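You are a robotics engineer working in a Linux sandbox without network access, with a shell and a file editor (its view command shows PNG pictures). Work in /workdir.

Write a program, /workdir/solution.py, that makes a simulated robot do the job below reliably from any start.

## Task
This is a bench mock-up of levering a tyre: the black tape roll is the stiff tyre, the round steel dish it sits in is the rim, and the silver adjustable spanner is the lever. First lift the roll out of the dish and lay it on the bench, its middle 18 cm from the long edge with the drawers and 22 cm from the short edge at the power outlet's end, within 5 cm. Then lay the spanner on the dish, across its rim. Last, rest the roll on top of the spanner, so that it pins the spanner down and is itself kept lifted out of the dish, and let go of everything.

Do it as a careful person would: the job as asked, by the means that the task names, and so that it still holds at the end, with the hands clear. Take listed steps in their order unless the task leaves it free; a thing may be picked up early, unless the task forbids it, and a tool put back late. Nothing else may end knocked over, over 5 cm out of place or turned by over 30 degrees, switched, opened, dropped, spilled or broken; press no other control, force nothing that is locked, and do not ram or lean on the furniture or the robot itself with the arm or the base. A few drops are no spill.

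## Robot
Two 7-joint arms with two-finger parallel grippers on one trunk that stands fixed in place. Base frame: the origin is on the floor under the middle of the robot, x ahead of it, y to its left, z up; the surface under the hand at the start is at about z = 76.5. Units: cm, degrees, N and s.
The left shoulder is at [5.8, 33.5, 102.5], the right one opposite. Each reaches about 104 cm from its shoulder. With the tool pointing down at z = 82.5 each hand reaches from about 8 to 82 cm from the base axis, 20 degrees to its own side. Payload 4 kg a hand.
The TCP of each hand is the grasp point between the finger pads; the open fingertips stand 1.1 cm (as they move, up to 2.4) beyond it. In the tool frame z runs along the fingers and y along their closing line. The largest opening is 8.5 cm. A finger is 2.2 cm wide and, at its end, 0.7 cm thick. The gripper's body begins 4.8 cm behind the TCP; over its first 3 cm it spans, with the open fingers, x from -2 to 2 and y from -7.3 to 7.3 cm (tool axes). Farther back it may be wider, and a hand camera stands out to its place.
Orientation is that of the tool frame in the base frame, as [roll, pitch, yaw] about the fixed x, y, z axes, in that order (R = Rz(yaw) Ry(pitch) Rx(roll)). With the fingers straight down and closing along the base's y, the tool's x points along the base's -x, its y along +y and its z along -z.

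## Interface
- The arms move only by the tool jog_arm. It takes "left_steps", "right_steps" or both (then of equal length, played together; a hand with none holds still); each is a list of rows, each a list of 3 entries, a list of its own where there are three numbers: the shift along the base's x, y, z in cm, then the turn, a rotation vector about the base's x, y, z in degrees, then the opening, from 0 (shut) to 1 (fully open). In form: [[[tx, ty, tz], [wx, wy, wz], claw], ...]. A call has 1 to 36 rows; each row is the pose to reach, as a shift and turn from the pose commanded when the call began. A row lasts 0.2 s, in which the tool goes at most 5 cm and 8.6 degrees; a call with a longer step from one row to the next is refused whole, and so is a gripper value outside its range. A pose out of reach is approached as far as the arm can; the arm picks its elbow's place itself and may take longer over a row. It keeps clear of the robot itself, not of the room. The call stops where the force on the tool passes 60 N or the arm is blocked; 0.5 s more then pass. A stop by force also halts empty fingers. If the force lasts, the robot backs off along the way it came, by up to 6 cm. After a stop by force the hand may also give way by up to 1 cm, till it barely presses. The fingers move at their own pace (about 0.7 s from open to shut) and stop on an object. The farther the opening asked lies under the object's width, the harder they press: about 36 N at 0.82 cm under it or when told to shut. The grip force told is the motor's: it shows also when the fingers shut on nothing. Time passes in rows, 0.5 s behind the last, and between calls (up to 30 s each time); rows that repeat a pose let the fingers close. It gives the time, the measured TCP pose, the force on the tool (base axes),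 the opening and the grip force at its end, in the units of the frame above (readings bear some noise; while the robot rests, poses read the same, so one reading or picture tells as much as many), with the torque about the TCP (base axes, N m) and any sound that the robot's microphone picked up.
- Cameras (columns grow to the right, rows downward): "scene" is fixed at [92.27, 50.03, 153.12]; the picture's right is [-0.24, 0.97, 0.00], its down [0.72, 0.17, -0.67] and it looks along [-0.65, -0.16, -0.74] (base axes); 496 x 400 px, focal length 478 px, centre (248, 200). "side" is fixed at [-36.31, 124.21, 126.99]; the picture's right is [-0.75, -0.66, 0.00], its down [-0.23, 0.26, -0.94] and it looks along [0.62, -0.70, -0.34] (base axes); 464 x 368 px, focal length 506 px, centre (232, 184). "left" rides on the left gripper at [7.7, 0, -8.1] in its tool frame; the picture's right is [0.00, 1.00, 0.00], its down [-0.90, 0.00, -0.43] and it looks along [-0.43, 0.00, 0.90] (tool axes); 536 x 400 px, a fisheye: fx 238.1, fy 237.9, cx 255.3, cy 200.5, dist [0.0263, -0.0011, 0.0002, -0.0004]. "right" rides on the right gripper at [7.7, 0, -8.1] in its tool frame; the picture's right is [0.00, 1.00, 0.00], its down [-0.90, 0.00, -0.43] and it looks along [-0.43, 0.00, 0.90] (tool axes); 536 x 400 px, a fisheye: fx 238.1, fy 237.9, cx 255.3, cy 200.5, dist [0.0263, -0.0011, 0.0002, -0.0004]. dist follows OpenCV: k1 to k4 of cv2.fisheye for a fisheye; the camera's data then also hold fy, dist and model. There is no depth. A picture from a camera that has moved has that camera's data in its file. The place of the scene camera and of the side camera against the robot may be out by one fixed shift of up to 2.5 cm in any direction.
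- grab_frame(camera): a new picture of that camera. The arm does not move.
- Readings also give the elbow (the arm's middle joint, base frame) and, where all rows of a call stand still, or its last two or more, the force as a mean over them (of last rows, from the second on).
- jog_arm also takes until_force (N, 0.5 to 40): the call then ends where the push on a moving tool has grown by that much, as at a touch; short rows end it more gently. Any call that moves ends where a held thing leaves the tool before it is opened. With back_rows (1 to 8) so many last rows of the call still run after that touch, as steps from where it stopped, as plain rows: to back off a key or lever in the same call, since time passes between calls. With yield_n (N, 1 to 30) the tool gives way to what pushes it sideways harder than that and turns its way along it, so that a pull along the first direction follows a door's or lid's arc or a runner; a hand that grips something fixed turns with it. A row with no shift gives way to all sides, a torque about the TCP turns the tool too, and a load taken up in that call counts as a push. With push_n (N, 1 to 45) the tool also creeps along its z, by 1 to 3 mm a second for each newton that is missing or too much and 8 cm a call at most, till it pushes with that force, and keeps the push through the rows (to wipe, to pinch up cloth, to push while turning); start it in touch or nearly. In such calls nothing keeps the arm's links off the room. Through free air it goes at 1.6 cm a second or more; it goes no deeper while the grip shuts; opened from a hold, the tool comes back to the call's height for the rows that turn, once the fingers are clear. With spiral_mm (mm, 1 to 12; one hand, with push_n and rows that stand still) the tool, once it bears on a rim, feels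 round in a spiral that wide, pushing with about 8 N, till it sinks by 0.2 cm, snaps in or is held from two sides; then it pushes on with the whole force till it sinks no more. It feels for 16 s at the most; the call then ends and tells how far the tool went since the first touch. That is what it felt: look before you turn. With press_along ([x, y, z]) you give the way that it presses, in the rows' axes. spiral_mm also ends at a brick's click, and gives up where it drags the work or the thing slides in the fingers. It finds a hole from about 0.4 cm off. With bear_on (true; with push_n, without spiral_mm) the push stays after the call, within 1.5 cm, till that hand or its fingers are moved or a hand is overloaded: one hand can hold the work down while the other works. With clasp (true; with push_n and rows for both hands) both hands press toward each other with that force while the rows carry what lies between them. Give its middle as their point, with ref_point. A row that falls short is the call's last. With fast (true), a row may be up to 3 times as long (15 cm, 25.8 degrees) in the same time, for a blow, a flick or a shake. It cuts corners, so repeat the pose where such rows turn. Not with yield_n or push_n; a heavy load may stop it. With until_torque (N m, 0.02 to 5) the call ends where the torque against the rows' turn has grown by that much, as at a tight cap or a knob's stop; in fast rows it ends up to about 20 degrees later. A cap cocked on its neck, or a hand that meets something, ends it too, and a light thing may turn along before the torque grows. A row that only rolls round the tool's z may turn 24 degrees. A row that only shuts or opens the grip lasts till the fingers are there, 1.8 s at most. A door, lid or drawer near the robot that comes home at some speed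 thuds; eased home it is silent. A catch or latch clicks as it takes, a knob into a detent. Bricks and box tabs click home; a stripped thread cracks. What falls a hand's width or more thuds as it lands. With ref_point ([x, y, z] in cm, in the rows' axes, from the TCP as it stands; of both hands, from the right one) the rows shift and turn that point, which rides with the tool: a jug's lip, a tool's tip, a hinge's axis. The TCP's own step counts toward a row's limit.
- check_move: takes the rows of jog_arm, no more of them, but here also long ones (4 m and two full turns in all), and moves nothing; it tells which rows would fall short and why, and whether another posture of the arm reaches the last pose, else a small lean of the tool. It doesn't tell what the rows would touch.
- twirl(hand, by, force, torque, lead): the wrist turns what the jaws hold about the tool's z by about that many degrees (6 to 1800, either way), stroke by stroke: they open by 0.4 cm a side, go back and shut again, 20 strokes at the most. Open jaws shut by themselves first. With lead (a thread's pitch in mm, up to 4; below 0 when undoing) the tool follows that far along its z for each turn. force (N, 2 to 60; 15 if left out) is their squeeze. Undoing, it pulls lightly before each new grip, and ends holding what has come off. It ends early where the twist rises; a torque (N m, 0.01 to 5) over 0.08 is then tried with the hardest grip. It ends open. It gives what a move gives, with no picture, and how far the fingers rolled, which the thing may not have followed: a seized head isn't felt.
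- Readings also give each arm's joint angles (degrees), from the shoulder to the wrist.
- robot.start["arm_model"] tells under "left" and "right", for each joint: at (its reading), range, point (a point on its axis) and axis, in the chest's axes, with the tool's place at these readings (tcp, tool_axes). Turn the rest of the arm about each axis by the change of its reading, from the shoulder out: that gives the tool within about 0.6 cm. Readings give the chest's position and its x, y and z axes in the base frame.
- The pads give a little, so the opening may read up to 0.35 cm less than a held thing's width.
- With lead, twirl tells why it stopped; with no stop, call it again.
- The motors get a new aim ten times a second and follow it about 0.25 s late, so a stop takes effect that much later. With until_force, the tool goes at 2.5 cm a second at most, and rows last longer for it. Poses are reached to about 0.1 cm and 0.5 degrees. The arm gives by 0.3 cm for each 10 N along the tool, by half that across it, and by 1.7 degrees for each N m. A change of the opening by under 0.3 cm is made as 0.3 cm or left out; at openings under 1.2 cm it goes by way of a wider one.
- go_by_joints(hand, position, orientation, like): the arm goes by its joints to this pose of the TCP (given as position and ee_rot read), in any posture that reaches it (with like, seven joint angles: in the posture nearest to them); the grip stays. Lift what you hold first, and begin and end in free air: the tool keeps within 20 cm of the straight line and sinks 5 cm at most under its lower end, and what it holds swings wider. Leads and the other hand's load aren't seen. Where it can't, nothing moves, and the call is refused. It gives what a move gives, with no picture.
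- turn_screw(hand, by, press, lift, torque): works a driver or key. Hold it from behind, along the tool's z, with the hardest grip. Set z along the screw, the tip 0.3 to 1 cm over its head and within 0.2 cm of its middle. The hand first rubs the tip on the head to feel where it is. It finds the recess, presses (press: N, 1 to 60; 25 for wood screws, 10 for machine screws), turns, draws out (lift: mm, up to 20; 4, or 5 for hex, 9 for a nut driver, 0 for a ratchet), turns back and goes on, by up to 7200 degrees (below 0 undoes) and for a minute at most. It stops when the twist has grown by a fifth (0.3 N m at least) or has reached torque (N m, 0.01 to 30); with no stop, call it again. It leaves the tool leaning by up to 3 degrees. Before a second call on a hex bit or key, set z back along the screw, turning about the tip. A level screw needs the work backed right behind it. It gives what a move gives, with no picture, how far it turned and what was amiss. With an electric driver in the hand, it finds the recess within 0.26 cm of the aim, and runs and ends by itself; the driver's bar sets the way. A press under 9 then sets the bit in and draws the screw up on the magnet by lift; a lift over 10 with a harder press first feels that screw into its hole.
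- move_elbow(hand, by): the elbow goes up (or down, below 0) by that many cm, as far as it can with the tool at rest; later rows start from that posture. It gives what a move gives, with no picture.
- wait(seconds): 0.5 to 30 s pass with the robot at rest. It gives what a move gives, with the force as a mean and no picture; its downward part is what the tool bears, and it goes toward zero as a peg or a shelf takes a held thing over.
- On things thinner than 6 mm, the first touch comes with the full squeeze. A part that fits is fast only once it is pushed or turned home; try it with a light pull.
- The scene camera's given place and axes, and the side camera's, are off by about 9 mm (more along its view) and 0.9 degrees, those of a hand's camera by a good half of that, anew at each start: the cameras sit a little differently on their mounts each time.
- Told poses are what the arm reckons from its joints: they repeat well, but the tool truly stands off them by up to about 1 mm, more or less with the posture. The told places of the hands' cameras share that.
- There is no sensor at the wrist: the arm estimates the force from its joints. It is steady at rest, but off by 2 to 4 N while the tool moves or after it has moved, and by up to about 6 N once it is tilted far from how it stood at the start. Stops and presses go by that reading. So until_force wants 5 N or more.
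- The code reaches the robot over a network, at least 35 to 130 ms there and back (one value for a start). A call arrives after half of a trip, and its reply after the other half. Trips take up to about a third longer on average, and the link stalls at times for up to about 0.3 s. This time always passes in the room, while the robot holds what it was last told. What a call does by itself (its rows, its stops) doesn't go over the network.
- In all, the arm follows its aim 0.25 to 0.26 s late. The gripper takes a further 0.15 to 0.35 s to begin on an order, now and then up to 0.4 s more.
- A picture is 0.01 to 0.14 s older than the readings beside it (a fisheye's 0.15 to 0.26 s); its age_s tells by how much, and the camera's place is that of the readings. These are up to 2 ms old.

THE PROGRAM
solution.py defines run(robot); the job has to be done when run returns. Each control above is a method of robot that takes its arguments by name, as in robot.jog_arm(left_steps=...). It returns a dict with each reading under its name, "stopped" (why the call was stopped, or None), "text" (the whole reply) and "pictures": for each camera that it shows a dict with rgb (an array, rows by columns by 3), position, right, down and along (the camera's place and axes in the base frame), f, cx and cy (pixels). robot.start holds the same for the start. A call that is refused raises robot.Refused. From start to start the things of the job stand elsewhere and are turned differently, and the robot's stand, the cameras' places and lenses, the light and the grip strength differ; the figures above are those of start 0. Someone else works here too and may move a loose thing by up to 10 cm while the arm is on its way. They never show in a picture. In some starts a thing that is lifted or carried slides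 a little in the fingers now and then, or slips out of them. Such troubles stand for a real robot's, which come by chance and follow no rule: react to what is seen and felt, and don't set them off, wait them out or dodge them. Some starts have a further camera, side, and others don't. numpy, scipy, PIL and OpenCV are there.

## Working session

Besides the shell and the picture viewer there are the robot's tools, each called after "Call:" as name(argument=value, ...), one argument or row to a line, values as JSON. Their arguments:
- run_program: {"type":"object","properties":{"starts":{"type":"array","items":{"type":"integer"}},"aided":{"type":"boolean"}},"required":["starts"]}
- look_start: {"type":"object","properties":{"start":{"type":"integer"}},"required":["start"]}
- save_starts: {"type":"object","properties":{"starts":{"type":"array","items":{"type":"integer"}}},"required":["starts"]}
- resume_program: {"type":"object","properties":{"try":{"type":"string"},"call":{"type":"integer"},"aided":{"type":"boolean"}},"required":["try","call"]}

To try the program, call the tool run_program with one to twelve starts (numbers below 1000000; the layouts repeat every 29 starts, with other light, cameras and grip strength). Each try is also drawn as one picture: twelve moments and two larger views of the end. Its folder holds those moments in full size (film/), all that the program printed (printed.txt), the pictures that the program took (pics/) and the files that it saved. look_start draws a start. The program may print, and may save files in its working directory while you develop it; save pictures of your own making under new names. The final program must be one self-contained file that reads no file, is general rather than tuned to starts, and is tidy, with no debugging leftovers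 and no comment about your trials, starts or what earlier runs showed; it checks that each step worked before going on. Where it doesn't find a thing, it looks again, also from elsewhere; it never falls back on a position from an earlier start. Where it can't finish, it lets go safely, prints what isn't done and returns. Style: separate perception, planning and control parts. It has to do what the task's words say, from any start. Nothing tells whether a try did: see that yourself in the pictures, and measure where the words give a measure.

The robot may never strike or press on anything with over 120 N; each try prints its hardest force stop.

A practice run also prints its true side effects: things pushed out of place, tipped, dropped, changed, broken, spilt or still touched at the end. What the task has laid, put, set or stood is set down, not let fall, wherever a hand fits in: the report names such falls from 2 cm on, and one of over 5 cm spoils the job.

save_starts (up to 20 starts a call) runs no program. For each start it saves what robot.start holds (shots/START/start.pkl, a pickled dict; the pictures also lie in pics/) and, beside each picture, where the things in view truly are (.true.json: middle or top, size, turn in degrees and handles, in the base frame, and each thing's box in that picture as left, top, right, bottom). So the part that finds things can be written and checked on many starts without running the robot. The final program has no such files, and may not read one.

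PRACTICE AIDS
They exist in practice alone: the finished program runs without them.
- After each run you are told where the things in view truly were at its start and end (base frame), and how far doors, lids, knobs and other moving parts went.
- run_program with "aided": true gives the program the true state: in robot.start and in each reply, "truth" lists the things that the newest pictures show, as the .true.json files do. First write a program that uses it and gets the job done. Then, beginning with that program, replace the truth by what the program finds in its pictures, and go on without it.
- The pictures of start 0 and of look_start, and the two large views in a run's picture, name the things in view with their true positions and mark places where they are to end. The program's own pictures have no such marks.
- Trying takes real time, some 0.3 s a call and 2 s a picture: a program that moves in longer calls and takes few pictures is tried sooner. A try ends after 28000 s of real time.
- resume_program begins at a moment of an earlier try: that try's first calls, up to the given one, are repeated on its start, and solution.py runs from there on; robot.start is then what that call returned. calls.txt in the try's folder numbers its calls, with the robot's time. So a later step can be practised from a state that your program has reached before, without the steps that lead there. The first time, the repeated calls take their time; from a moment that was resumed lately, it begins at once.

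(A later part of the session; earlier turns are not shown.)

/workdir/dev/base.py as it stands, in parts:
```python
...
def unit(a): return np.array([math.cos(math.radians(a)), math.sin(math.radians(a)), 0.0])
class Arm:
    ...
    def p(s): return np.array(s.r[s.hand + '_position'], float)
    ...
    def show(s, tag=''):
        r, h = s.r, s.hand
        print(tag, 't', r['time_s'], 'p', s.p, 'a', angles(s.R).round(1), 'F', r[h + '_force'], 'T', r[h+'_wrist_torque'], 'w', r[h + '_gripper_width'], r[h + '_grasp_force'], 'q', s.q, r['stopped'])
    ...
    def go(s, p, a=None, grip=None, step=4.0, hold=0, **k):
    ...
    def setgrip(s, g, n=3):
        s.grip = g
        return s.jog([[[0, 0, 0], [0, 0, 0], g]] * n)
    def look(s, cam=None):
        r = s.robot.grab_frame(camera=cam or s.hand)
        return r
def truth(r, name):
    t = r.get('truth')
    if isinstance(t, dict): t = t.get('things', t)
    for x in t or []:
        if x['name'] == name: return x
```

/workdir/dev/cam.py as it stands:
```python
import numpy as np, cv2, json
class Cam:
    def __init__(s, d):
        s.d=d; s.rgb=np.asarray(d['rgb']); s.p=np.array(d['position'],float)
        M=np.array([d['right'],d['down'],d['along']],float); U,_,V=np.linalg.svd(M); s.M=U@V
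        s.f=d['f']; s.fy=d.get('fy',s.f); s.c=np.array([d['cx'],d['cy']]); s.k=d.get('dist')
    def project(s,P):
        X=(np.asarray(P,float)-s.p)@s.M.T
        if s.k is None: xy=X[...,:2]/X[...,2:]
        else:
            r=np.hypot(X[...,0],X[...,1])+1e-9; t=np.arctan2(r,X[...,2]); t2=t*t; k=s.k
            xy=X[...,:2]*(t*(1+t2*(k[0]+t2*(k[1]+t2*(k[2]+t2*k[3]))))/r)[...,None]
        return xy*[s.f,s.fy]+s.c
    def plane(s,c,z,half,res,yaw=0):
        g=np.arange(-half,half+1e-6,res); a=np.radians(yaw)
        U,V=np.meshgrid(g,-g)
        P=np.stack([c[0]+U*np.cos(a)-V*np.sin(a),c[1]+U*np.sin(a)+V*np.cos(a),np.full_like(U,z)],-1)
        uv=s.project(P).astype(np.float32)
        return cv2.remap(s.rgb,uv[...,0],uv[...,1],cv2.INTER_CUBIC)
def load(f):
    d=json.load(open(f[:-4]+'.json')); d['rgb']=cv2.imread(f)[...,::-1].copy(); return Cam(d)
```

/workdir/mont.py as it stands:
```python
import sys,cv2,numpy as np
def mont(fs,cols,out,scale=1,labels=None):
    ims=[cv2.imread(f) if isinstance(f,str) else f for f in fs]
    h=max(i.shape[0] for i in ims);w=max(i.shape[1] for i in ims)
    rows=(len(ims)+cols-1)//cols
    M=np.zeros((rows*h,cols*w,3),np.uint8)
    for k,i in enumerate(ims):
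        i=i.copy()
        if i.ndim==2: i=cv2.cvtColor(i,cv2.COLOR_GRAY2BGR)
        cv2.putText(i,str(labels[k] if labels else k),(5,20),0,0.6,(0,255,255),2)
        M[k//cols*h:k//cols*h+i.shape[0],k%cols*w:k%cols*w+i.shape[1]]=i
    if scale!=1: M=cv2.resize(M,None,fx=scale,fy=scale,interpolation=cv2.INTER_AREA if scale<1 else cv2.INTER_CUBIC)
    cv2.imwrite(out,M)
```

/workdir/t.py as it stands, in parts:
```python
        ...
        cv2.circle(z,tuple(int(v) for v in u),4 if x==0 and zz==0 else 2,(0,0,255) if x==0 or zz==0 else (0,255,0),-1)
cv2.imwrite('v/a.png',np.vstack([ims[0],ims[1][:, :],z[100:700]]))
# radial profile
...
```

View /workdir/v/a.png

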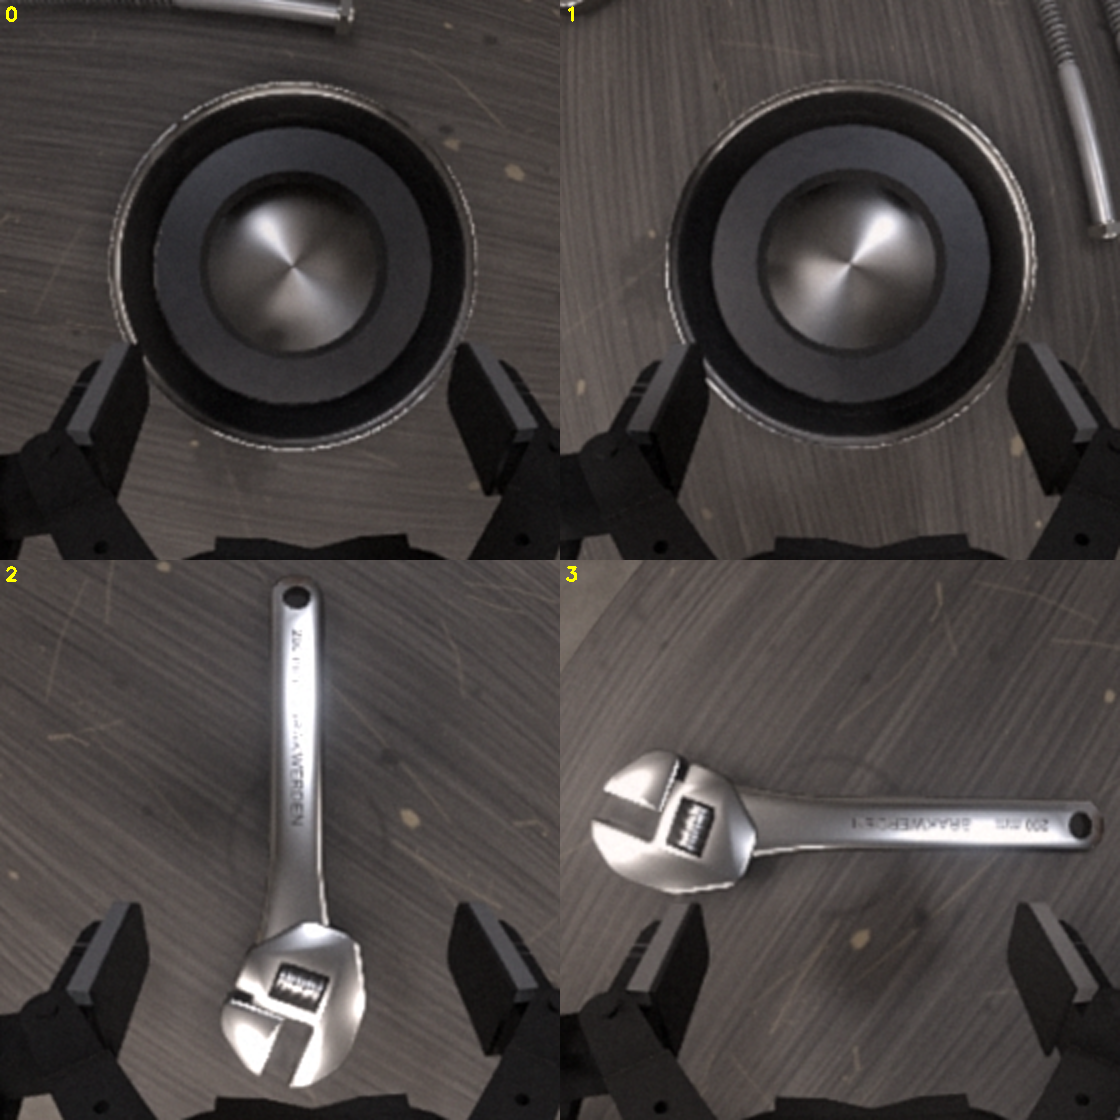

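```bash
cd /workdir; sed -i 's/np.vstack(\[ims\[0\],ims\[1\]\[:, :\],z\[100:700\]\])/np.vstack([ims[0][:,:1200],ims[1][:,:1200],z[100:700]])/' t.py; python3 t.py
```

```text
004 44.75086548864979 42.865181265120846 5.634662460361955
[80 77 74 66 60 59 61 61 62 63 64 65 65 65 65 65 65 65 65 66 66 65 63 62
 62 59 49 35 28 25 24 23 23 22 23 23 23 27 41 61 71 72 77 80 75 75 75 74
 72 73]
006 44.55846782715593 42.70418411668893 5.308501594924265
[42 40 34 28 27 29 43 47 47 47 47 48 48 48 48 49 49 48 49 50 49 50 51 32
 12  9 12 12 14 15 15 15 16 16 17 18 21 42 81 79 58 75 91 66 59 61 61 62
 63 63]
009 44.526328685461074 43.53153424362843 5.306525472361959
[46 45 39 35 33 36 52 61 60 60 61 61 61 60 61 61 61 61 61 61 61 62 59 38
 14 13 15 17 19 19 20 20 21 21 21 23 26 53 92 87 71 78 92 73 67 68 69 69
 69 70]
012 43.690332396062146 42.49641042506791 5.317248741143348
[54 50 40 37 37 38 52 60 61 60 61 61 61 61 61 62 62 63 63 63 63 63 63 45
 19 14 16 18 19 21 21 22 22 22 23 24 28 46 87 91 72 75 97 72 65 67 69 69
 69 71]
```

View /workdir/v/a.png

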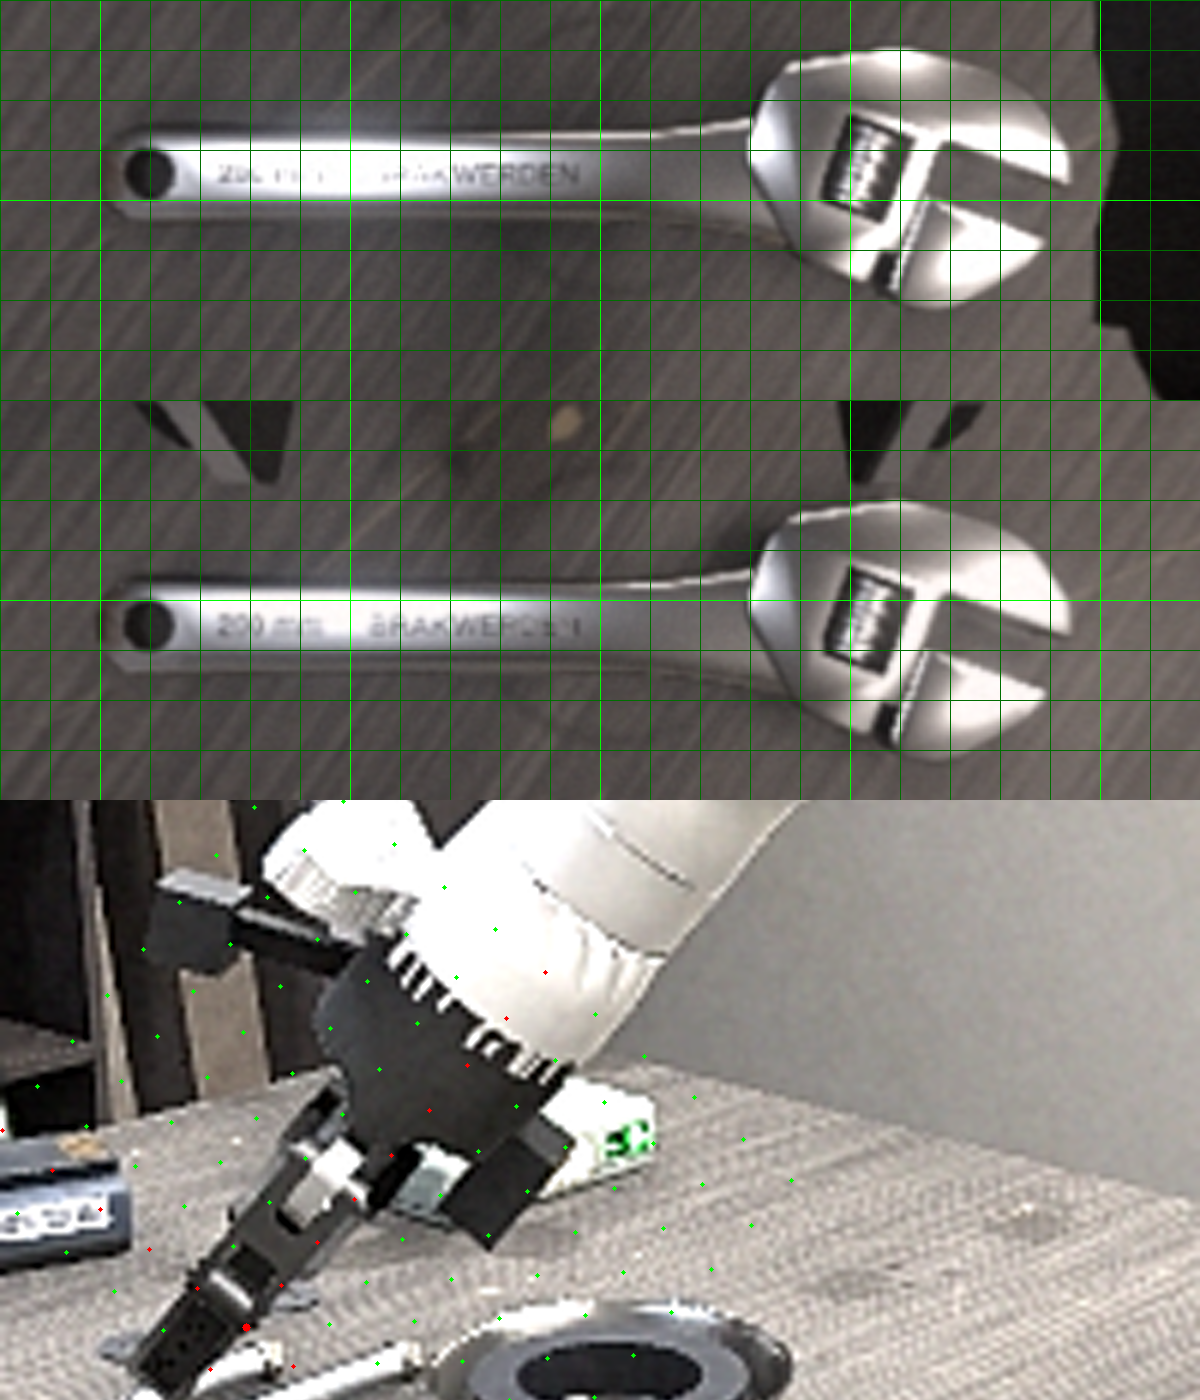

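```bash
cd /workdir; cat > dev/e2.py <<'E'
def run(robot):
    A = Arm(robot, 'left')
    D = np.array(truth(robot.start, 'steel parts dish')['centre'])
    sp = truth(robot.start, 'adjustable spanner'); S = np.array(sp['centre'])
    def T(tag):
        A.show(tag)
        r = A.look(); r2 = A.look('scene')
        for n in ['gaffer tape roll', 'adjustable spanner', 'steel parts dish']:
            t = truth(r, n) or truth(r2, n)
            if t: print('     ', n, t['centre'], t['yaw'], t['tilt'], t['foot_top_z'])
    A.go([A.p[0], A.p[1], 102], [30, 0, 0])
    A.go([D[0], D[1], 88], [15, 0, 0], grip=0.5)
    A.go([D[0], D[1], 80.2], [15, 0, 0], until_force=8, step=1); T('in')
    r = A.setgrip(0.8, 6); print(r['text']); T('spread')
    A.go([D[0], D[1], 90], step=2, hold=2); T('lifted')
    A.look('side')
    G = np.array([41, 21, 0.])
    A.go(G + [0, 0, 90], [-15, 0, 0]); T('carried')
    A.go(G + [0, 0, 80], step=2)
    A.go(G + [0, 0, 77], step=0.3, until_force=6); T('down')
    A.setgrip(0.5, 5); T('released')
    A.go(G + [0, 0, 92]); T('clear')
    ax = unit(sp['yaw'])
    P = S + ax * 1.0
    A.go([P[0], P[1], 92], [34, 0, 0], grip=0.5)
    A.go([P[0], P[1], 80], [34, 0, 0])
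    A.go([P[0], P[1], 77], step=0.3, until_force=6); T('touch')
    A.go(A.p + [0, 0, 0.4]); A.setgrip(0.0, 6); T('grip')
    A.go(A.p + [0, 0, 10], step=2, hold=2); T('lift'); A.look('side')
    P = D + ax * 0.5
    A.go([P[0], P[1], 89], [34, 0, 0])
    A.go([P[0], P[1], 84.5], [34, 0, 0], step=1.5)
    A.go([P[0], P[1], 81], step=0.3, until_force=6); T('down')
    A.setgrip(0.5, 5); T('released')
    A.go([P[0], P[1], 92]); T('clear')
    A.go(G + [0, 0, 92], [0, 0, 0]); A.go(G + [0, 0, 79.2], step=2)
    A.setgrip(0.8, 6); A.go(G + [0, 0, 92], step=2); T('lifted')
    A.go([D[0], D[1], 92], [34, 0, 0]); A.go([D[0], D[1], 86], step=2, hold=2); T('hover')
    A.go([D[0], D[1], 82], step=0.3, until_force=6); T('down')
    A.setgrip(0.5, 5); T('released')
    A.go([D[0], D[1], 95], step=2); T('clear')
    A.go([D[0], D[1]+15, 100]); robot.wait(seconds=5); T('end'); A.look('side')
E
cat dev/base.py dev/e2.py > solution.py
```

```text
(no output)
```

Call:
run_program(
  starts=[0],
  aided=true,
)

```text
start 0: the program ran to its end; ended at 76 s after 73 calls; force stops 0; side effects: black tape was dropped, not set down; picture: runs/005_start0/film.png
truly, at the start (base frame, cm): gaffer tape roll middle [44.0, 43.0, 79.1], turned -90.0 degrees; workbench front top [36.0, 69.0, 76.5], turned -90.0 degrees; adjustable spanner middle [38.1, 66.9, 77.3], turned -146.0 degrees; steel parts dish middle [44.0, 43.0, 78.6], turned -90.0 degrees; medium lag bolt middle [57.0, 52.7, 77.3], turned -90.0 degrees; short lag bolt middle [61.5, 54.2, 77.3], turned -90.0 degrees; grey thermometer trigger middle [54.9, 78.7, 78.6], slid to -0.0 (shut 0.0, open 0.7); infrared thermometer middle [56.1, 77.2, 78.6], turned 180.0 degrees; impact socket middle [68.0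, 68.0, 78.4], turned -90.0 degrees; impact socket middle [66.5, 74.0, 78.5], turned -90.0 degrees; flat washer middle [68.5, 48.0, 76.6], turned -90.0 degrees; middle bench drawer middle [38.2, 69.5, 65.5], slid to 0.0 (shut 0.0, open 32.0); flat washer middle [69.3, 43.8, 76.6], turned -90.0 degrees; wood chip middle [74.0, 66.5, 76.6], turned 53.0 degrees; flat washer middle [68.5, 39.6, 76.6], turned -90.0 degrees; wood chip middle [75.0, 80.0, 77.8], turned 50.0 degrees
truly, at the end (base frame, cm): gaffer tape roll middle [43.6, 43.4, 79.1], turned -90.0 degrees; workbench front top [36.0, 69.0, 76.5], turned -90.0 degrees; adjustable spanner middle [44.5, 43.3, 81.4], turned -147.0 degrees; steel parts dish middle [44.0, 43.0, 78.6], turned -90.0 degrees; medium lag bolt middle [57.0, 52.7, 77.3], turned -90.0 degrees; short lag bolt middle [61.5, 54.2, 77.3], turned -90.0 degrees; grey thermometer trigger middle [54.9, 78.7, 78.6], slid to -0.0 (shut 0.0, open 0.7); infrared thermometer middle [56.1, 77.2, 78.6], turned 180.0 degrees; impact socket middle [68.0, 68.0, 78.4], turned -90.0 degrees; impact socket middle [66.5, 74.0, 78.5], turned -90.0 degrees; flat washer middle [68.5, 48.0, 76.6], turned -90.0 degrees; middle bench drawer middle [38.2, 69.5, 65.5], slid to 0.0 (shut 0.0, open 32.0); flat washer middle [69.3, 43.8, 76.6], turned -90.0 degrees; flat washer middle [68.5, 39.6, 76.6], turned -90.0 degrees; wood chip middle [74.0, 66.5, 76.6], turned 53.0 degrees; wood chip middle [75.0, 80.0, 77.8], turned 50.0 degrees
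truly, parts that move: grey thermometer trigger slides from 0 (shut) to 7 (open) mm: -0 at the start, -0 to -0 on the way, -0 at the end; middle bench drawer slides from 0 (shut) to 320 (open) mm: 0 at the start, 0 to 0 on the way, 0 at the end; right bench drawer slides from 0 (shut) to 320 (open) mm: 0 at the start, 0 to 0 on the way, 0 at the end
arts dish [44.0, 43.0, 78.6] -90.0 0 [76.5, 80.7]
clear t 47.9 p [43.55 42.67 92.02] a [34.   0.4  0.1] F [-0.3, 0.3, -0.7] T [-0.1, -0.02, 0.02] w 4.28 0.0 q [-17.7, 19.3, -4.2, 108.6, 2.1, 51.8, -21.6] None
      gaffer tape roll [43.8, 43.0, 79.1] -90.0 0 [77.9, 80.3]
      adjustable spanner [44.5, 43.3, 81.4] -147.0 0 [80.6, 82.2]
      steel parts dish [44.0, 43.0, 78.6] -90.0 0 [76.5, 80.7]
lifted t 56.3 p [41.01 20.97 92.05] a [0.1 0.1 0. ] F [1.1, -0.8, 0.6] T [-0.03, 0.2, -0.14] w 6.89 0.2 q [4.2, 18.5, -18.6, 111.0, 7.5, 51.6, -26.7] None
      gaffer tape roll [43.8, 43.0, 79.1] -90.0 0 [77.9, 80.3]
      adjustable spanner [44.5, 43.3, 81.4] -147.0 0 [80.6, 82.2]
      steel parts dish [44.0, 43.0, 78.6] -90.0 0 [76.5, 80.7]
hover t 61.2 p [44.02 43.16 86.06] a [33.8 -0.  -0. ] F [-0.3, -0.1, 0.1] T [-0.02, -0.07, 0.07] w 6.89 0.0 q [-17.7, 26.0, -3.5, 112.0, 2.3, 42.1, -20.9] None
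      gaffer tape roll [43.8, 43.0, 79.1] -90.0 0 [77.9, 80.3]
      adjustable spanner [44.5, 43.3, 81.4] -147.0 0 [80.6, 82.2]
      steel parts dish [44.0, 43.0, 78.6] -90.0 0 [76.5, 80.7]
down t 64.7 p [43.98 42.98 81.92] a [33.8 -0.1  0.1] F [0.3, -0.9, -0.5] T [0.12, 0.08, 0.26] w 6.89 0.0 q [-17.0, 30.7, -2.9, 114.5, 2.6, 34.9, -21.4] None
      gaffer tape roll [43.8, 43.0, 79.1] -90.0 0 [77.9, 80.3]
      adjustable spanner [44.5, 43.3, 81.4] -147.0 0 [80.6, 82.2]
      steel parts dish [44.0, 43.0, 78.6] -90.0 0 [76.5, 80.7]
released t 67.0 p [44.28 42.8  82.39] a [33.6  0.4 -0.7] F [0.8, -3.0, 9.5] T [-0.35, -0.17, -0.12] w 4.37 4.1 q [-17.5, 30.0, -3.5, 114.6, 2.1, 34.8, -20.8] None
      gaffer tape roll [43.6, 43.4, 79.1] -90.0 0 [77.9, 80.3]
      adjustable spanner [44.5, 43.3, 81.4] -147.0 0 [80.6, 82.2]
      steel parts dish [44.0, 43.0, 78.6] -90.0 0 [76.5, 80.7]
clear t 69.0 p [43.71 43.23 94.6 ] a [33.8 -0.  -0. ] F [0.5, 0.0, 1.4] T [0.07, 0.12, -0.02] w 4.28 0.1 q [-17.8, 17.6, -3.2, 105.2, 1.2, 57.2, -19.7] None
      gaffer tape roll [43.6, 43.4, 79.1] -90.0 0 [77.9, 80.3]
      adjustable spanner [44.5, 43.3, 81.4] -147.0 0 [80.6, 82.2]
      steel parts dish [44.0, 43.0, 78.6] -90.0 0 [76.5, 80.7]
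end t 70.7 p [44.   58.   99.96] a [33.8 -0.1 -0.1] F [-0.9, -1.4, 0.4] T [0.19, -0.19, 0.01] w 4.28 0.1 q [-34.2, 22.3, -1.0, 87.2, 0.3, 70.6, -0.6] None
      gaffer tape roll [43.6, 43.4, 79.1] -90.0 0 [77.9, 80.3]
      adjustable spanner [44.5, 43.3, 81.4] -147.0 0 [80.6, 82.2]
      steel parts dish [44.0, 43.0, 78.6] -90.0 0 [76.5, 80.7]
```

```bash
cd /workdir; grep -v "steel parts" runs/005_start0/printed.txt | sed 's/ q \[.*\] / /' | grep -v "^right\|^chest" | head -62 | cut -c1-220
```

```text
in t 10.2 p [44.03 43.04 80.25] a [14.8 -0.1  0.1] F [1.0, 0.2, -0.5] T [-0.04, 0.22, 0.22] w 4.23 0.1 None
      gaffer tape roll [44.0, 43.0, 79.1] -90.0 0 [77.9, 80.3]
      adjustable spanner [38.1, 66.9, 77.3] -146.0 0 [76.5, 78.0]
time_s: 13.2
left_position: [44.06, 43.03, 80.3]
left_ee_rot: [-179.9, -0.3, 14.8]
left_force: [0.1, -0.7, 2.4]
left_mean force: [0.62, -0.13, 0.38]
left_wrist_torque: [0.13, 0.04, 0.0]
left_gripper_width: 6.61
left_grasp_force: 0.1
left_joint angles: [-23.3, 33.4, -11.7, 115.3, 12.2, 32.2, -11.6]
left_elbow: [26.92, 42.61, 137.7]
left joints allow a turn about the tool's z of: [240.0, -240.0]
spread t 13.2 p [44.06 43.03 80.3 ] a [14.8  0.3  0.1] F [0.1, -0.7, 2.4] T [0.13, 0.04, 0.0] w 6.61 0.1 None
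      gaffer tape roll [44.0, 43.0, 79.1] -90.0 0 [77.9, 80.3]
      adjustable spanner [38.1, 66.9, 77.3] -146.0 0 [76.5, 78.0]
lifted t 15.8 p [43.92 43.01 89.94] a [14.8  0.4  0.1] F [1.1, -1.4, -0.2] T [0.2, 0.19, 0.03] w 6.8 0.0 None
      gaffer tape roll [43.8, 43.0, 79.1] -90.0 0 [77.9, 80.3]
      adjustable spanner [38.1, 66.9, 77.3] -146.0 0 [76.5, 78.0]
carried t 18.0 p [41.04 21.   89.98] a [-14.9  -0.3   0. ] F [0.4, -0.6, -0.2] T [0.09, 0.24, -0.07] w 6.8 0.0 None
      gaffer tape roll [43.8, 43.0, 79.1] -90.0 0 [77.9, 80.3]
      adjustable spanner [38.1, 66.9, 77.3] -146.0 0 [76.5, 78.0]
down t 22.0 p [41.01 20.99 78.17] a [-14.9  -0.3   0. ] F [0.0, -1.0, 1.7] T [0.22, 0.02, 0.14] w 6.83 0.2 stopped in row 9 (left hand): the force on the tool changed by as much as was asked; the commanded pose now lies 
      gaffer tape roll [43.8, 43.0, 79.1] -90.0 0 [77.9, 80.3]
      adjustable spanner [38.1, 66.9, 77.3] -146.0 0 [76.5, 78.0]
released t 24.2 p [41.15 20.91 78.74] a [-15.    0.1   0. ] F [-0.4, 0.1, 3.2] T [-0.05, 0.08, -0.05] w 3.84 0.0 stopped in row 3 (left hand): the held thing left the tool; the commanded pose is now the measured one
      gaffer tape roll [43.8, 43.0, 79.1] -90.0 0 [77.9, 80.3]
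      adjustable spanner [38.1, 66.9, 77.3] -146.0 0 [76.5, 78.0]
clear t 25.7 p [40.99 21.05 91.93] a [-15.    0.4   0.1] F [-0.5, 0.5, -0.9] T [-0.06, -0.19, -0.11] w 4.28 0.1 None
      gaffer tape roll [43.8, 43.0, 79.1] -90.0 0 [77.9, 80.3]
      adjustable spanner [38.1, 66.9, 77.3] -146.0 0 [76.5, 78.0]
touch t 33.5 p [37.16 66.36 78.68] a [34.3 -0.2  0.1] F [-0.7, -0.6, 1.7] T [0.07, -0.11, 0.13] w 4.28 0.1 stopped in row 8 (left hand): the force on the tool changed by as much as was asked; the commanded pose now lies 
      gaffer tape roll [43.8, 43.0, 79.1] -90.0 0 [77.9, 80.3]
      adjustable spanner [38.1, 66.9, 77.3] -146.0 0 [76.5, 78.0]
grip t 36.8 p [37.21 66.37 79.05] a [34.3 -0.2  0.1] F [0.4, 0.4, 0.1] T [-0.23, 0.15, -0.02] w 2.32 36.2 None
      gaffer tape roll [43.8, 43.0, 79.1] -90.0 0 [77.9, 80.3]
      adjustable spanner [38.1, 67.0, 77.3] -146.0 0 [76.5, 78.0]
lift t 38.8 p [37.2  66.42 89.07] a [34.3 -0.2  0.2] F [0.4, -1.2, -3.3] T [0.18, 0.01, 0.01] w 2.32 36.4 None
      gaffer tape roll [43.8, 43.0, 79.1] -90.0 0 [77.9, 80.3]
      adjustable spanner [38.1, 67.0, 87.3] -146.0 0 [86.5, 88.1]
down t 44.4 p [43.66 42.75 83.15] a [34.   0.3  0.2] F [1.1, -1.6, -2.5] T [0.34, 0.19, 0.19] w 2.32 35.6 stopped in row 8 (left hand): the force on the tool changed by as much as was asked; the commanded pose now lies o
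      gaffer tape roll [43.8, 43.0, 79.1] -90.0 0 [77.9, 80.3]
      adjustable spanner [44.5, 43.3, 81.4] -147.0 0 [80.6, 82.2]
released t 46.6 p [43.66 42.75 83.15] a [34.   0.3  0.2] F [0.8, -1.5, 0.4] T [0.3, 0.16, 0.14] w 4.28 0.1 None
      gaffer tape roll [43.8, 43.0, 79.1] -90.0 0 [77.9, 80.3]
      adjustable spanner [44.5, 43.3, 81.4] -147.0 0 [80.6, 82.2]
clear t 47.9 p [43.55 42.67 92.02] a [34.   0.4  0.1] F [-0.3, 0.3, -0.7] T [-0.1, -0.02, 0.02] w 4.28 0.0 None
      gaffer tape roll [43.8, 43.0, 79.1] -90.0 0 [77.9, 80.3]
      adjustable spanner [44.5, 43.3, 81.4] -147.0 0 [80.6, 82.2]
lifted t 56.3 p [41.01 20.97 92.05] a [0.1 0.1 0. ] F [1.1, -0.8, 0.6] T [-0.03, 0.2, -0.14] w 6.89 0.2 None
      gaffer tape roll [43.8, 43.0, 79.1] -90.0 0 [77.9, 80.3]
      adjustable spanner [44.5, 43.3, 81.4] -147.0 0 [80.6, 82.2]
hover t 61.2 p [44.02 43.16 86.06] a [33.8 -0.  -0. ] F [-0.3, -0.1, 0.1] T [-0.02, -0.07, 0.07] w 6.89 0.0 None
      gaffer tape roll [43.8, 43.0, 79.1] -90.0 0 [77.9, 80.3]
      adjustable spanner [44.5, 43.3, 81.4] -147.0 0 [80.6, 82.2]
down t 64.7 p [43.98 42.98 81.92] a [33.8 -0.1  0.1] F [0.3, -0.9, -0.5] T [0.12, 0.08, 0.26] w 6.89 0.0 None
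      gaffer tape roll [43.8, 43.0, 79.1] -90.0 0 [77.9, 80.3]
      adjustable spanner [44.5, 43.3, 81.4] -147.0 0 [80.6, 82.2]
released t 67.0 p [44.28 42.8  82.39] a [33.6  0.4 -0.7] F [0.8, -3.0, 9.5] T [-0.35, -0.17, -0.12] w 4.37 4.1 None
      gaffer tape roll [43.6, 43.4, 79.1] -90.0 0 [77.9, 80.3]
      adjustable spanner [44.5, 43.3, 81.4] -147.0 0 [80.6, 82.2]
```

```bash
cd /workdir; cat > dev/e3.py <<'E'
def run(robot):
    A = Arm(robot, 'left')
    D = np.array(truth(robot.start, 'steel parts dish')['centre'])
    def T(tag):
        A.show(tag)
        r = A.look()
        for n in ['gaffer tape roll', 'steel parts dish']:
            t = truth(r, n)
            if t: print('     ', n, t['centre'], t['yaw'], t['tilt'], t['foot_top_z'])
        return np.array(truth(r, 'gaffer tape roll')['centre'])
    A.go([A.p[0], A.p[1], 102], [30, 0, 0])
    A.go([D[0], D[1], 88], [15, 0, 0], grip=0.5)
    A.go([D[0], D[1], 80.4], [15, 0, 0], until_force=8, step=1); T('in')
    r = A.setgrip(1.0, 8); T('spread')
    A.go([D[0], D[1], 81.4], step=.5, hold=2); T('lifted')
    A.go([D[0], D[1], 83.4], step=.5, hold=2); T('lifted')
    A.go([D[0], D[1], 80.6], step=.5, hold=2); A.setgrip(0.5, 5); C = T('back')
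    A.go([D[0], D[1], 88])
    P = C + unit(105) * 4.6
    A.go([P[0], P[1], 88], [15, 0, 0], grip=2.8 / 8.5, hold=4)
    A.go([P[0], P[1], 83.5], step=1, hold=2); T('above')
    A.go([P[0], P[1], 79.5], step=.2, until_force=6); T('touch')
    A.go(A.p + [0, 0, 0.2]); A.setgrip(0, 6); T('grip')
    A.go(A.p + [0, 0, 8], step=1, hold=2); T('lift'); A.look('side')
    robot.wait(seconds=10); T('waited')
E
cat dev/base.py dev/e3.py > solution.py
```

```text
(no output)
```

Call:
run_program(
  starts=[0],
  aided=true,
)

```text
start 0: the program ran to its end; ended at 44 s after 27 calls; force stops 0; side effects: none; picture: runs/006_start0/film.png
truly, at the start (base frame, cm): gaffer tape roll middle [44.0, 43.0, 79.1], turned -90.0 degrees; workbench front top [36.0, 69.0, 76.5], turned -90.0 degrees; adjustable spanner middle [38.1, 66.9, 77.3], turned -146.0 degrees; steel parts dish middle [44.0, 43.0, 78.6], turned -90.0 degrees; medium lag bolt middle [57.0, 52.7, 77.3], turned -90.0 degrees; short lag bolt middle [61.5, 54.2, 77.3], turned -90.0 degrees; grey thermometer trigger middle [54.9, 78.7, 78.6], slid to -0.0 (shut 0.0, open 0.7); infrared thermometer middle [56.1, 77.2, 78.6], turned 180.0 degrees; impact socket middle [68.0, 68.0, 78.4], turned -90.0 degrees; impact socket middle [66.5, 74.0, 78.5], turned -90.0 degrees; flat washer middle [68.5, 48.0, 76.6], turned -90.0 degrees; middle bench drawer middle [38.2, 69.5, 65.5], slid to 0.0 (shut 0.0, open 32.0); flat washer middle [69.3, 43.8, 76.6], turned -90.0 degrees; wood chip middle [74.0, 66.5, 76.6], turned 53.0 degrees; flat washer middle [68.5, 39.6, 76.6], turned -90.0 degrees; wood chip middle [75.0, 80.0, 77.8], turned 50.0 degrees
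truly, at the end (base frame, cm): gaffer tape roll middle [44.1, 43.2, 79.1], turned -90.0 degrees; workbench front top [36.0, 69.0, 76.5], turned -90.0 degrees; adjustable spanner middle [38.1, 66.9, 77.3], turned -146.0 degrees; steel parts dish middle [44.0, 43.0, 78.6], turned -90.0 degrees; medium lag bolt middle [57.0, 52.7, 77.3], turned -90.0 degrees; short lag bolt middle [61.5, 54.2, 77.3], turned -90.0 degrees; flat washer middle [68.5, 48.0, 76.6], turned -90.0 degrees; flat washer middle [69.3, 43.8, 76.6], turned -90.0 degrees; flat washer middle [68.5, 39.6, 76.6], turned -90.0 degrees; right bench drawer middle [38.2, 27.7, 65.5], slid to 0.0 (shut 0.0, open 32.0); middle bench drawer middle [38.2, 69.5, 65.5], slid to 0.0 (shut 0.0, open 32.0); impact socket middle [68.0, 68.0, 78.4], turned -90.0 degrees; grey thermometer trigger middle [54.9, 78.7, 78.6], slid to -0.0 (shut 0.0, open 0.7); infrared thermometer middle [56.1, 77.2, 78.6], turned 180.0 degrees; impact socket middle [66.5, 74.0, 78.5], turned -90.0 degrees; battery charger middle [75.0, 21.0, 81.8], turned -90.0 degrees
truly, parts that move: grey thermometer trigger slides from 0 (shut) to 7 (open) mm: -0 at the start, -0 to -0 on the way, -0 at the end; middle bench drawer slides from 0 (shut) to 320 (open) mm: 0 at the start, 0 to 0 on the way, 0 at the end; right bench drawer slides from 0 (shut) to 320 (open) mm: 0 at the start, 0 to 0 on the way, 0 at the end
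5.1  0.2 -0.1] F [1.4, -0.1, -2.1] T [-0.02, 0.23, -0.08] w 8.71 0.1 q [-23.8, 32.2, -12.4, 114.7, 11.7, 34.1, -11.6] None
      gaffer tape roll [44.2, 42.9, 79.7] -90.0 0 [78.4, 80.9]
      steel parts dish [44.0, 43.0, 78.6] -90.0 0 [76.5, 80.7]
lifted t 16.5 p [43.98 43.02 83.4 ] a [15.1  0.2 -0.1] F [0.0, -0.7, -1.6] T [0.12, -0.05, 0.03] w 8.71 0.1 q [-24.7, 29.6, -13.3, 113.8, 10.7, 37.6, -10.5] None
      gaffer tape roll [44.0, 43.0, 81.8] -90.0 0 [80.6, 83.0]
      steel parts dish [44.0, 43.0, 78.6] -90.0 0 [76.5, 80.7]
back t 20.9 p [44.24 42.53 81.79] a [14.8  0.7 -1.9] F [-0.7, -0.8, 1.3] T [-0.17, -0.12, 0.04] w 4.28 0.9 q [-25.9, 31.6, -14.2, 114.8, 9.9, 34.0, -9.2] stopped in row 1 (left hand): the held thing left the tool; the commanded pose is now the measured one
      gaffer tape roll [44.1, 43.2, 79.1] -90.0 0 [77.9, 80.3]
      steel parts dish [44.0, 43.0, 78.6] -90.0 0 [76.5, 80.7]
above t 25.7 p [42.94 47.7  83.45] a [14.8 -0.  -0. ] F [0.1, 0.8, 0.7] T [-0.21, 0.03, 0.13] w 2.77 0.1 q [-31.1, 30.0, -12.6, 112.7, 10.1, 38.3, -2.7] None
      gaffer tape roll [44.1, 43.2, 79.1] -90.0 0 [77.9, 80.3]
      steel parts dish [44.0, 43.0, 78.6] -90.0 0 [76.5, 80.7]
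touch t 27.9 p [42.97 47.65 82.47] a [14.8 -0.  -0. ] F [-1.4, -0.4, 0.7] T [0.03, -0.18, 0.15] w 2.77 0.0 q [-30.6, 31.1, -12.1, 113.3, 10.5, 36.6, -3.1] stopped in row 8 (left hand): the force on the tool changed by as much as was asked; the commanded pose now lies on the row's line, as far along as the tool got
      gaffer tape roll [44.1, 43.2, 79.1] -90.0 0 [77.9, 80.3]
      steel parts dish [44.0, 43.0, 78.6] -90.0 0 [76.5, 80.7]
grip t 30.9 p [42.95 47.68 82.67] a [14.8 -0.  -0. ] F [-0.5, -0.9, 0.3] T [0.18, -0.06, -0.04] w 0.0 29.3 q [-30.7, 30.9, -12.2, 113.2, 10.4, 37.0, -2.9] None
      gaffer tape roll [44.1, 43.2, 79.1] -90.0 0 [77.9, 80.3]
      steel parts dish [44.0, 43.0, 78.6] -90.0 0 [76.5, 80.7]
lift t 33.5 p [42.93 47.62 90.66] a [14.8 -0.  -0. ] F [-0.5, 1.1, -0.9] T [-0.18, 0.1, -0.14] w 0.0 29.2 q [-32.4, 22.4, -14.2, 107.6, 6.9, 50.7, 0.1] None
      gaffer tape roll [44.1, 43.2, 79.1] -90.0 0 [77.9, 80.3]
      steel parts dish [44.0, 43.0, 78.6] -90.0 0 [76.5, 80.7]
waited t 33.5 p [42.93 47.62 90.66] a [14.8 -0.  -0. ] F [-0.5, 1.1, -0.9] T [-0.18, 0.1, -0.14] w 0.0 29.2 q [-32.4, 22.4, -14.2, 107.6, 6.9, 50.7, 0.1] None
      gaffer tape roll [44.1, 43.2, 79.1] -90.0 0 [77.9, 80.3]
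      steel parts dish [44.0, 43.0, 78.6] -90.0 0 [76.5, 80.7]
```

```bash
cd /workdir; cat > zoom.py <<'E'
import sys,glob,cv2,numpy as np
from mont import mont
# zoom.py run cam idx,idx.. [cols] [scale] [gain] [x0,y0,x1,y1]
run,cam=sys.argv[1:3]; fs=sorted(glob.glob(glob.glob(f'runs/{run}*')[0]+f'/pics/*_{cam}.png'))
idx=range(len(fs)) if sys.argv[3]=='all' else [int(i) for i in sys.argv[3].split(',')]
cols=int(sys.argv[4]); sc=float(sys.argv[5]); gain=float(sys.argv[6])
b=[int(v) for v in sys.argv[7].split(',')] if len(sys.argv)>7 else [0,0,999,999]
ims=[cv2.resize(cv2.convertScaleAbs(cv2.imread(fs[i])[b[1]:b[3],b[0]:b[2]],alpha=gain),None,fx=sc,fy=sc,interpolation=cv2.INTER_CUBIC if sc>1 else cv2.INTER_AREA) for i in idx]
mont(ims,cols,'v/z.png',1,[f'{i}:'+fs[i].split('/')[-1][:3] for i in idx])
E
python3 zoom.py 006 left 1,2,4,5,6,7 3 1 1.8
```

```text
(no output)
```

View /workdir/v/z.png

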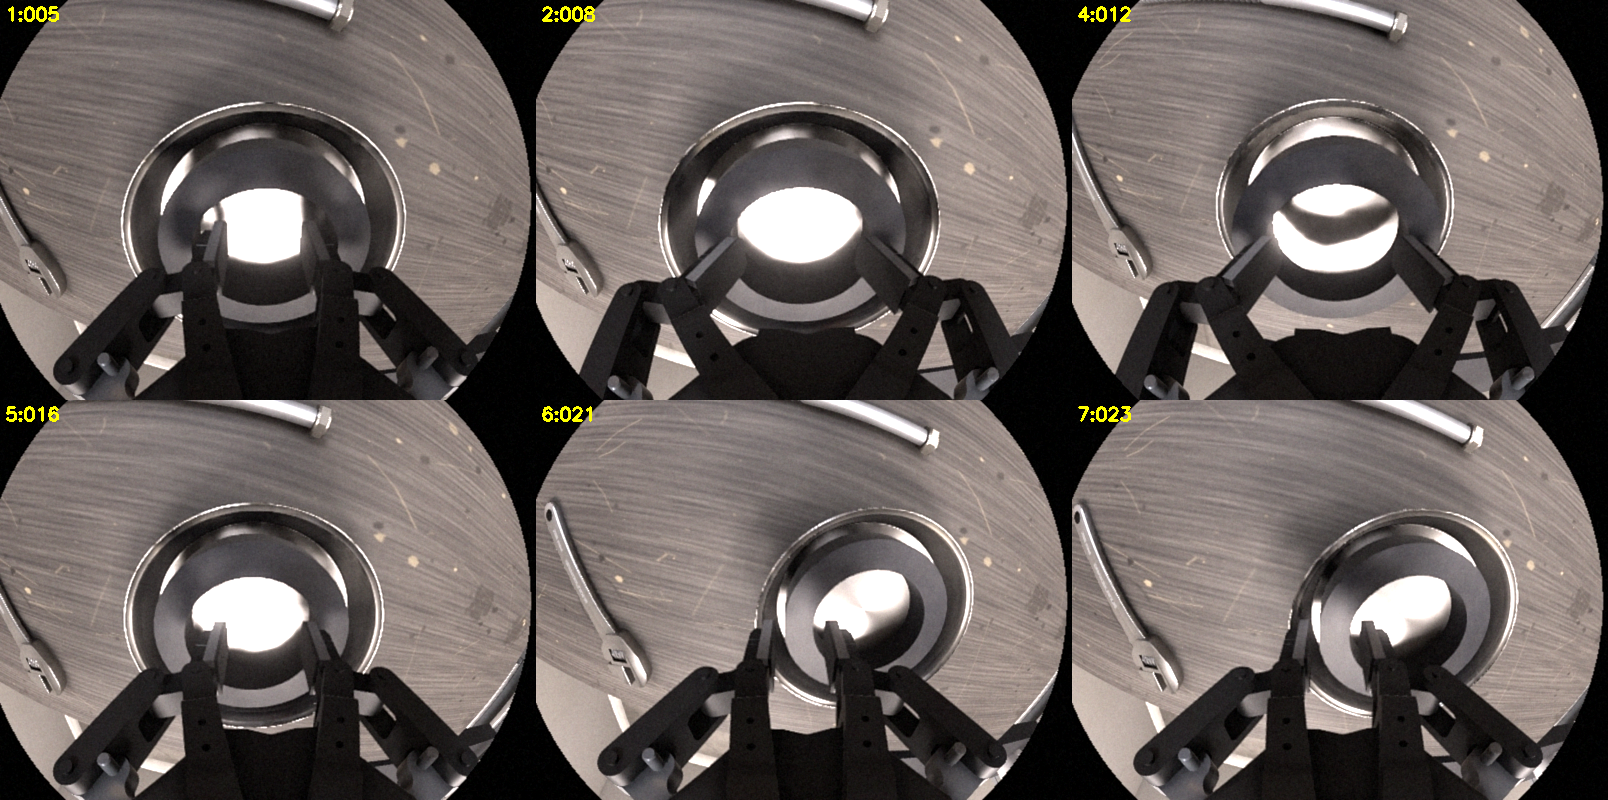

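```bash
cd /workdir; cat > dev/e4.py <<'E'
def run(robot):
    A = Arm(robot, 'left')
    D = np.array(truth(robot.start, 'steel parts dish')['centre']); D[2] = 0
    def T(tag):
        r = A.look(); a, b = truth(r, 'gaffer tape roll'), truth(r, 'steel parts dish')
        print(tag, A.p, 'w', A.r['left_gripper_width'], 'F', A.r['left_force'], 'stop' if A.r['stopped'] else '', 'roll', a and (a['centre'], a['tilt']), 'dish', b['centre'], b['tilt'])
        return a and np.array(a['centre']) * [1, 1, 0], np.array(b['centre']) * [1, 1, 0]
    Z = np.array([0, 0, 1.]); Y = np.array([0, 1., 0])
    A.go([A.p[0], A.p[1], 102], [0, 0, 0])
    A.go(D + Z * 88, [0, 0, 0], grip=0)
    A.go(D + Z * 82); A.go(D + Z * 78, until_force=6, step=.3); T('floor')
    A.go(D + Z * 81.2)
    for y in [3.0, 3.3, 3.6, 3.9, 4.2]:
        A.go(D + Z * 81.2 - Y * y, step=.5, hold=2); C, D2 = T('push %.1f' % y)
    A.go(C + Z * 81.2); A.go(C + Z * 86)
    P = C + Y * 4.65
    A.go(P + Z * 86, grip=2.6 / 8.5, hold=5); A.go(P + Z * 83.5, step=1, hold=2)
    A.go(P + Z * 80.8, step=.2, until_force=6); T('in')
    A.setgrip(0, 6); T('grip')
    A.go(A.p + Z * 8, step=1, hold=2); T('lift'); A.look('side')
    A.go([41, 21 + 4.65, 88], [0, 0, 0]); T('carried'); A.go([41, 25.65, 81]); A.go([41, 25.65, 78], step=.2, until_force=6); T('down')
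    A.setgrip(0.4, 5); A.go(A.p + Z * 10); C, D = T('free')
    A.go(D + Z * 88, grip=0); A.go(D + Z * 83, hold=2)
    s = 1
    for z in [80.4, 80.0, 79.5, 79.0, 78.5, 78.2]:
        A.go(D + Z * (z + 2.4)); A.go(D + Z * (z + 2.4) + s * Y * 4.5)
        A.go(D + Z * (z + 2.4) + s * Y * 6.8, step=.3, hold=2); C, D2 = T('wall %.1f' % z)
        print('   centre-line gap', np.round((A.p - D2)[:2], 2)); D = D2; s = -s
    A.go(D + Z * 90)
    for r_ in [7.0, 7.6, 8.2]:
        A.go(D + Z * 84.5 + Y * r_, hold=2); A.go(D + Z * 81.5 + Y * r_, step=.2, until_force=6); T('rim %.1f' % r_); A.go(A.p + Z * 2)
    A.go(D + Z * 90); A.go([41, 60, 90]); A.go([41, 55, 80]); A.go([41, 55, 77], step=.2, until_force=6); T('bench'); A.go(A.p + Z * 12)
E
cat dev/base.py dev/e4.py > solution.py
```

```text
(no output)
```

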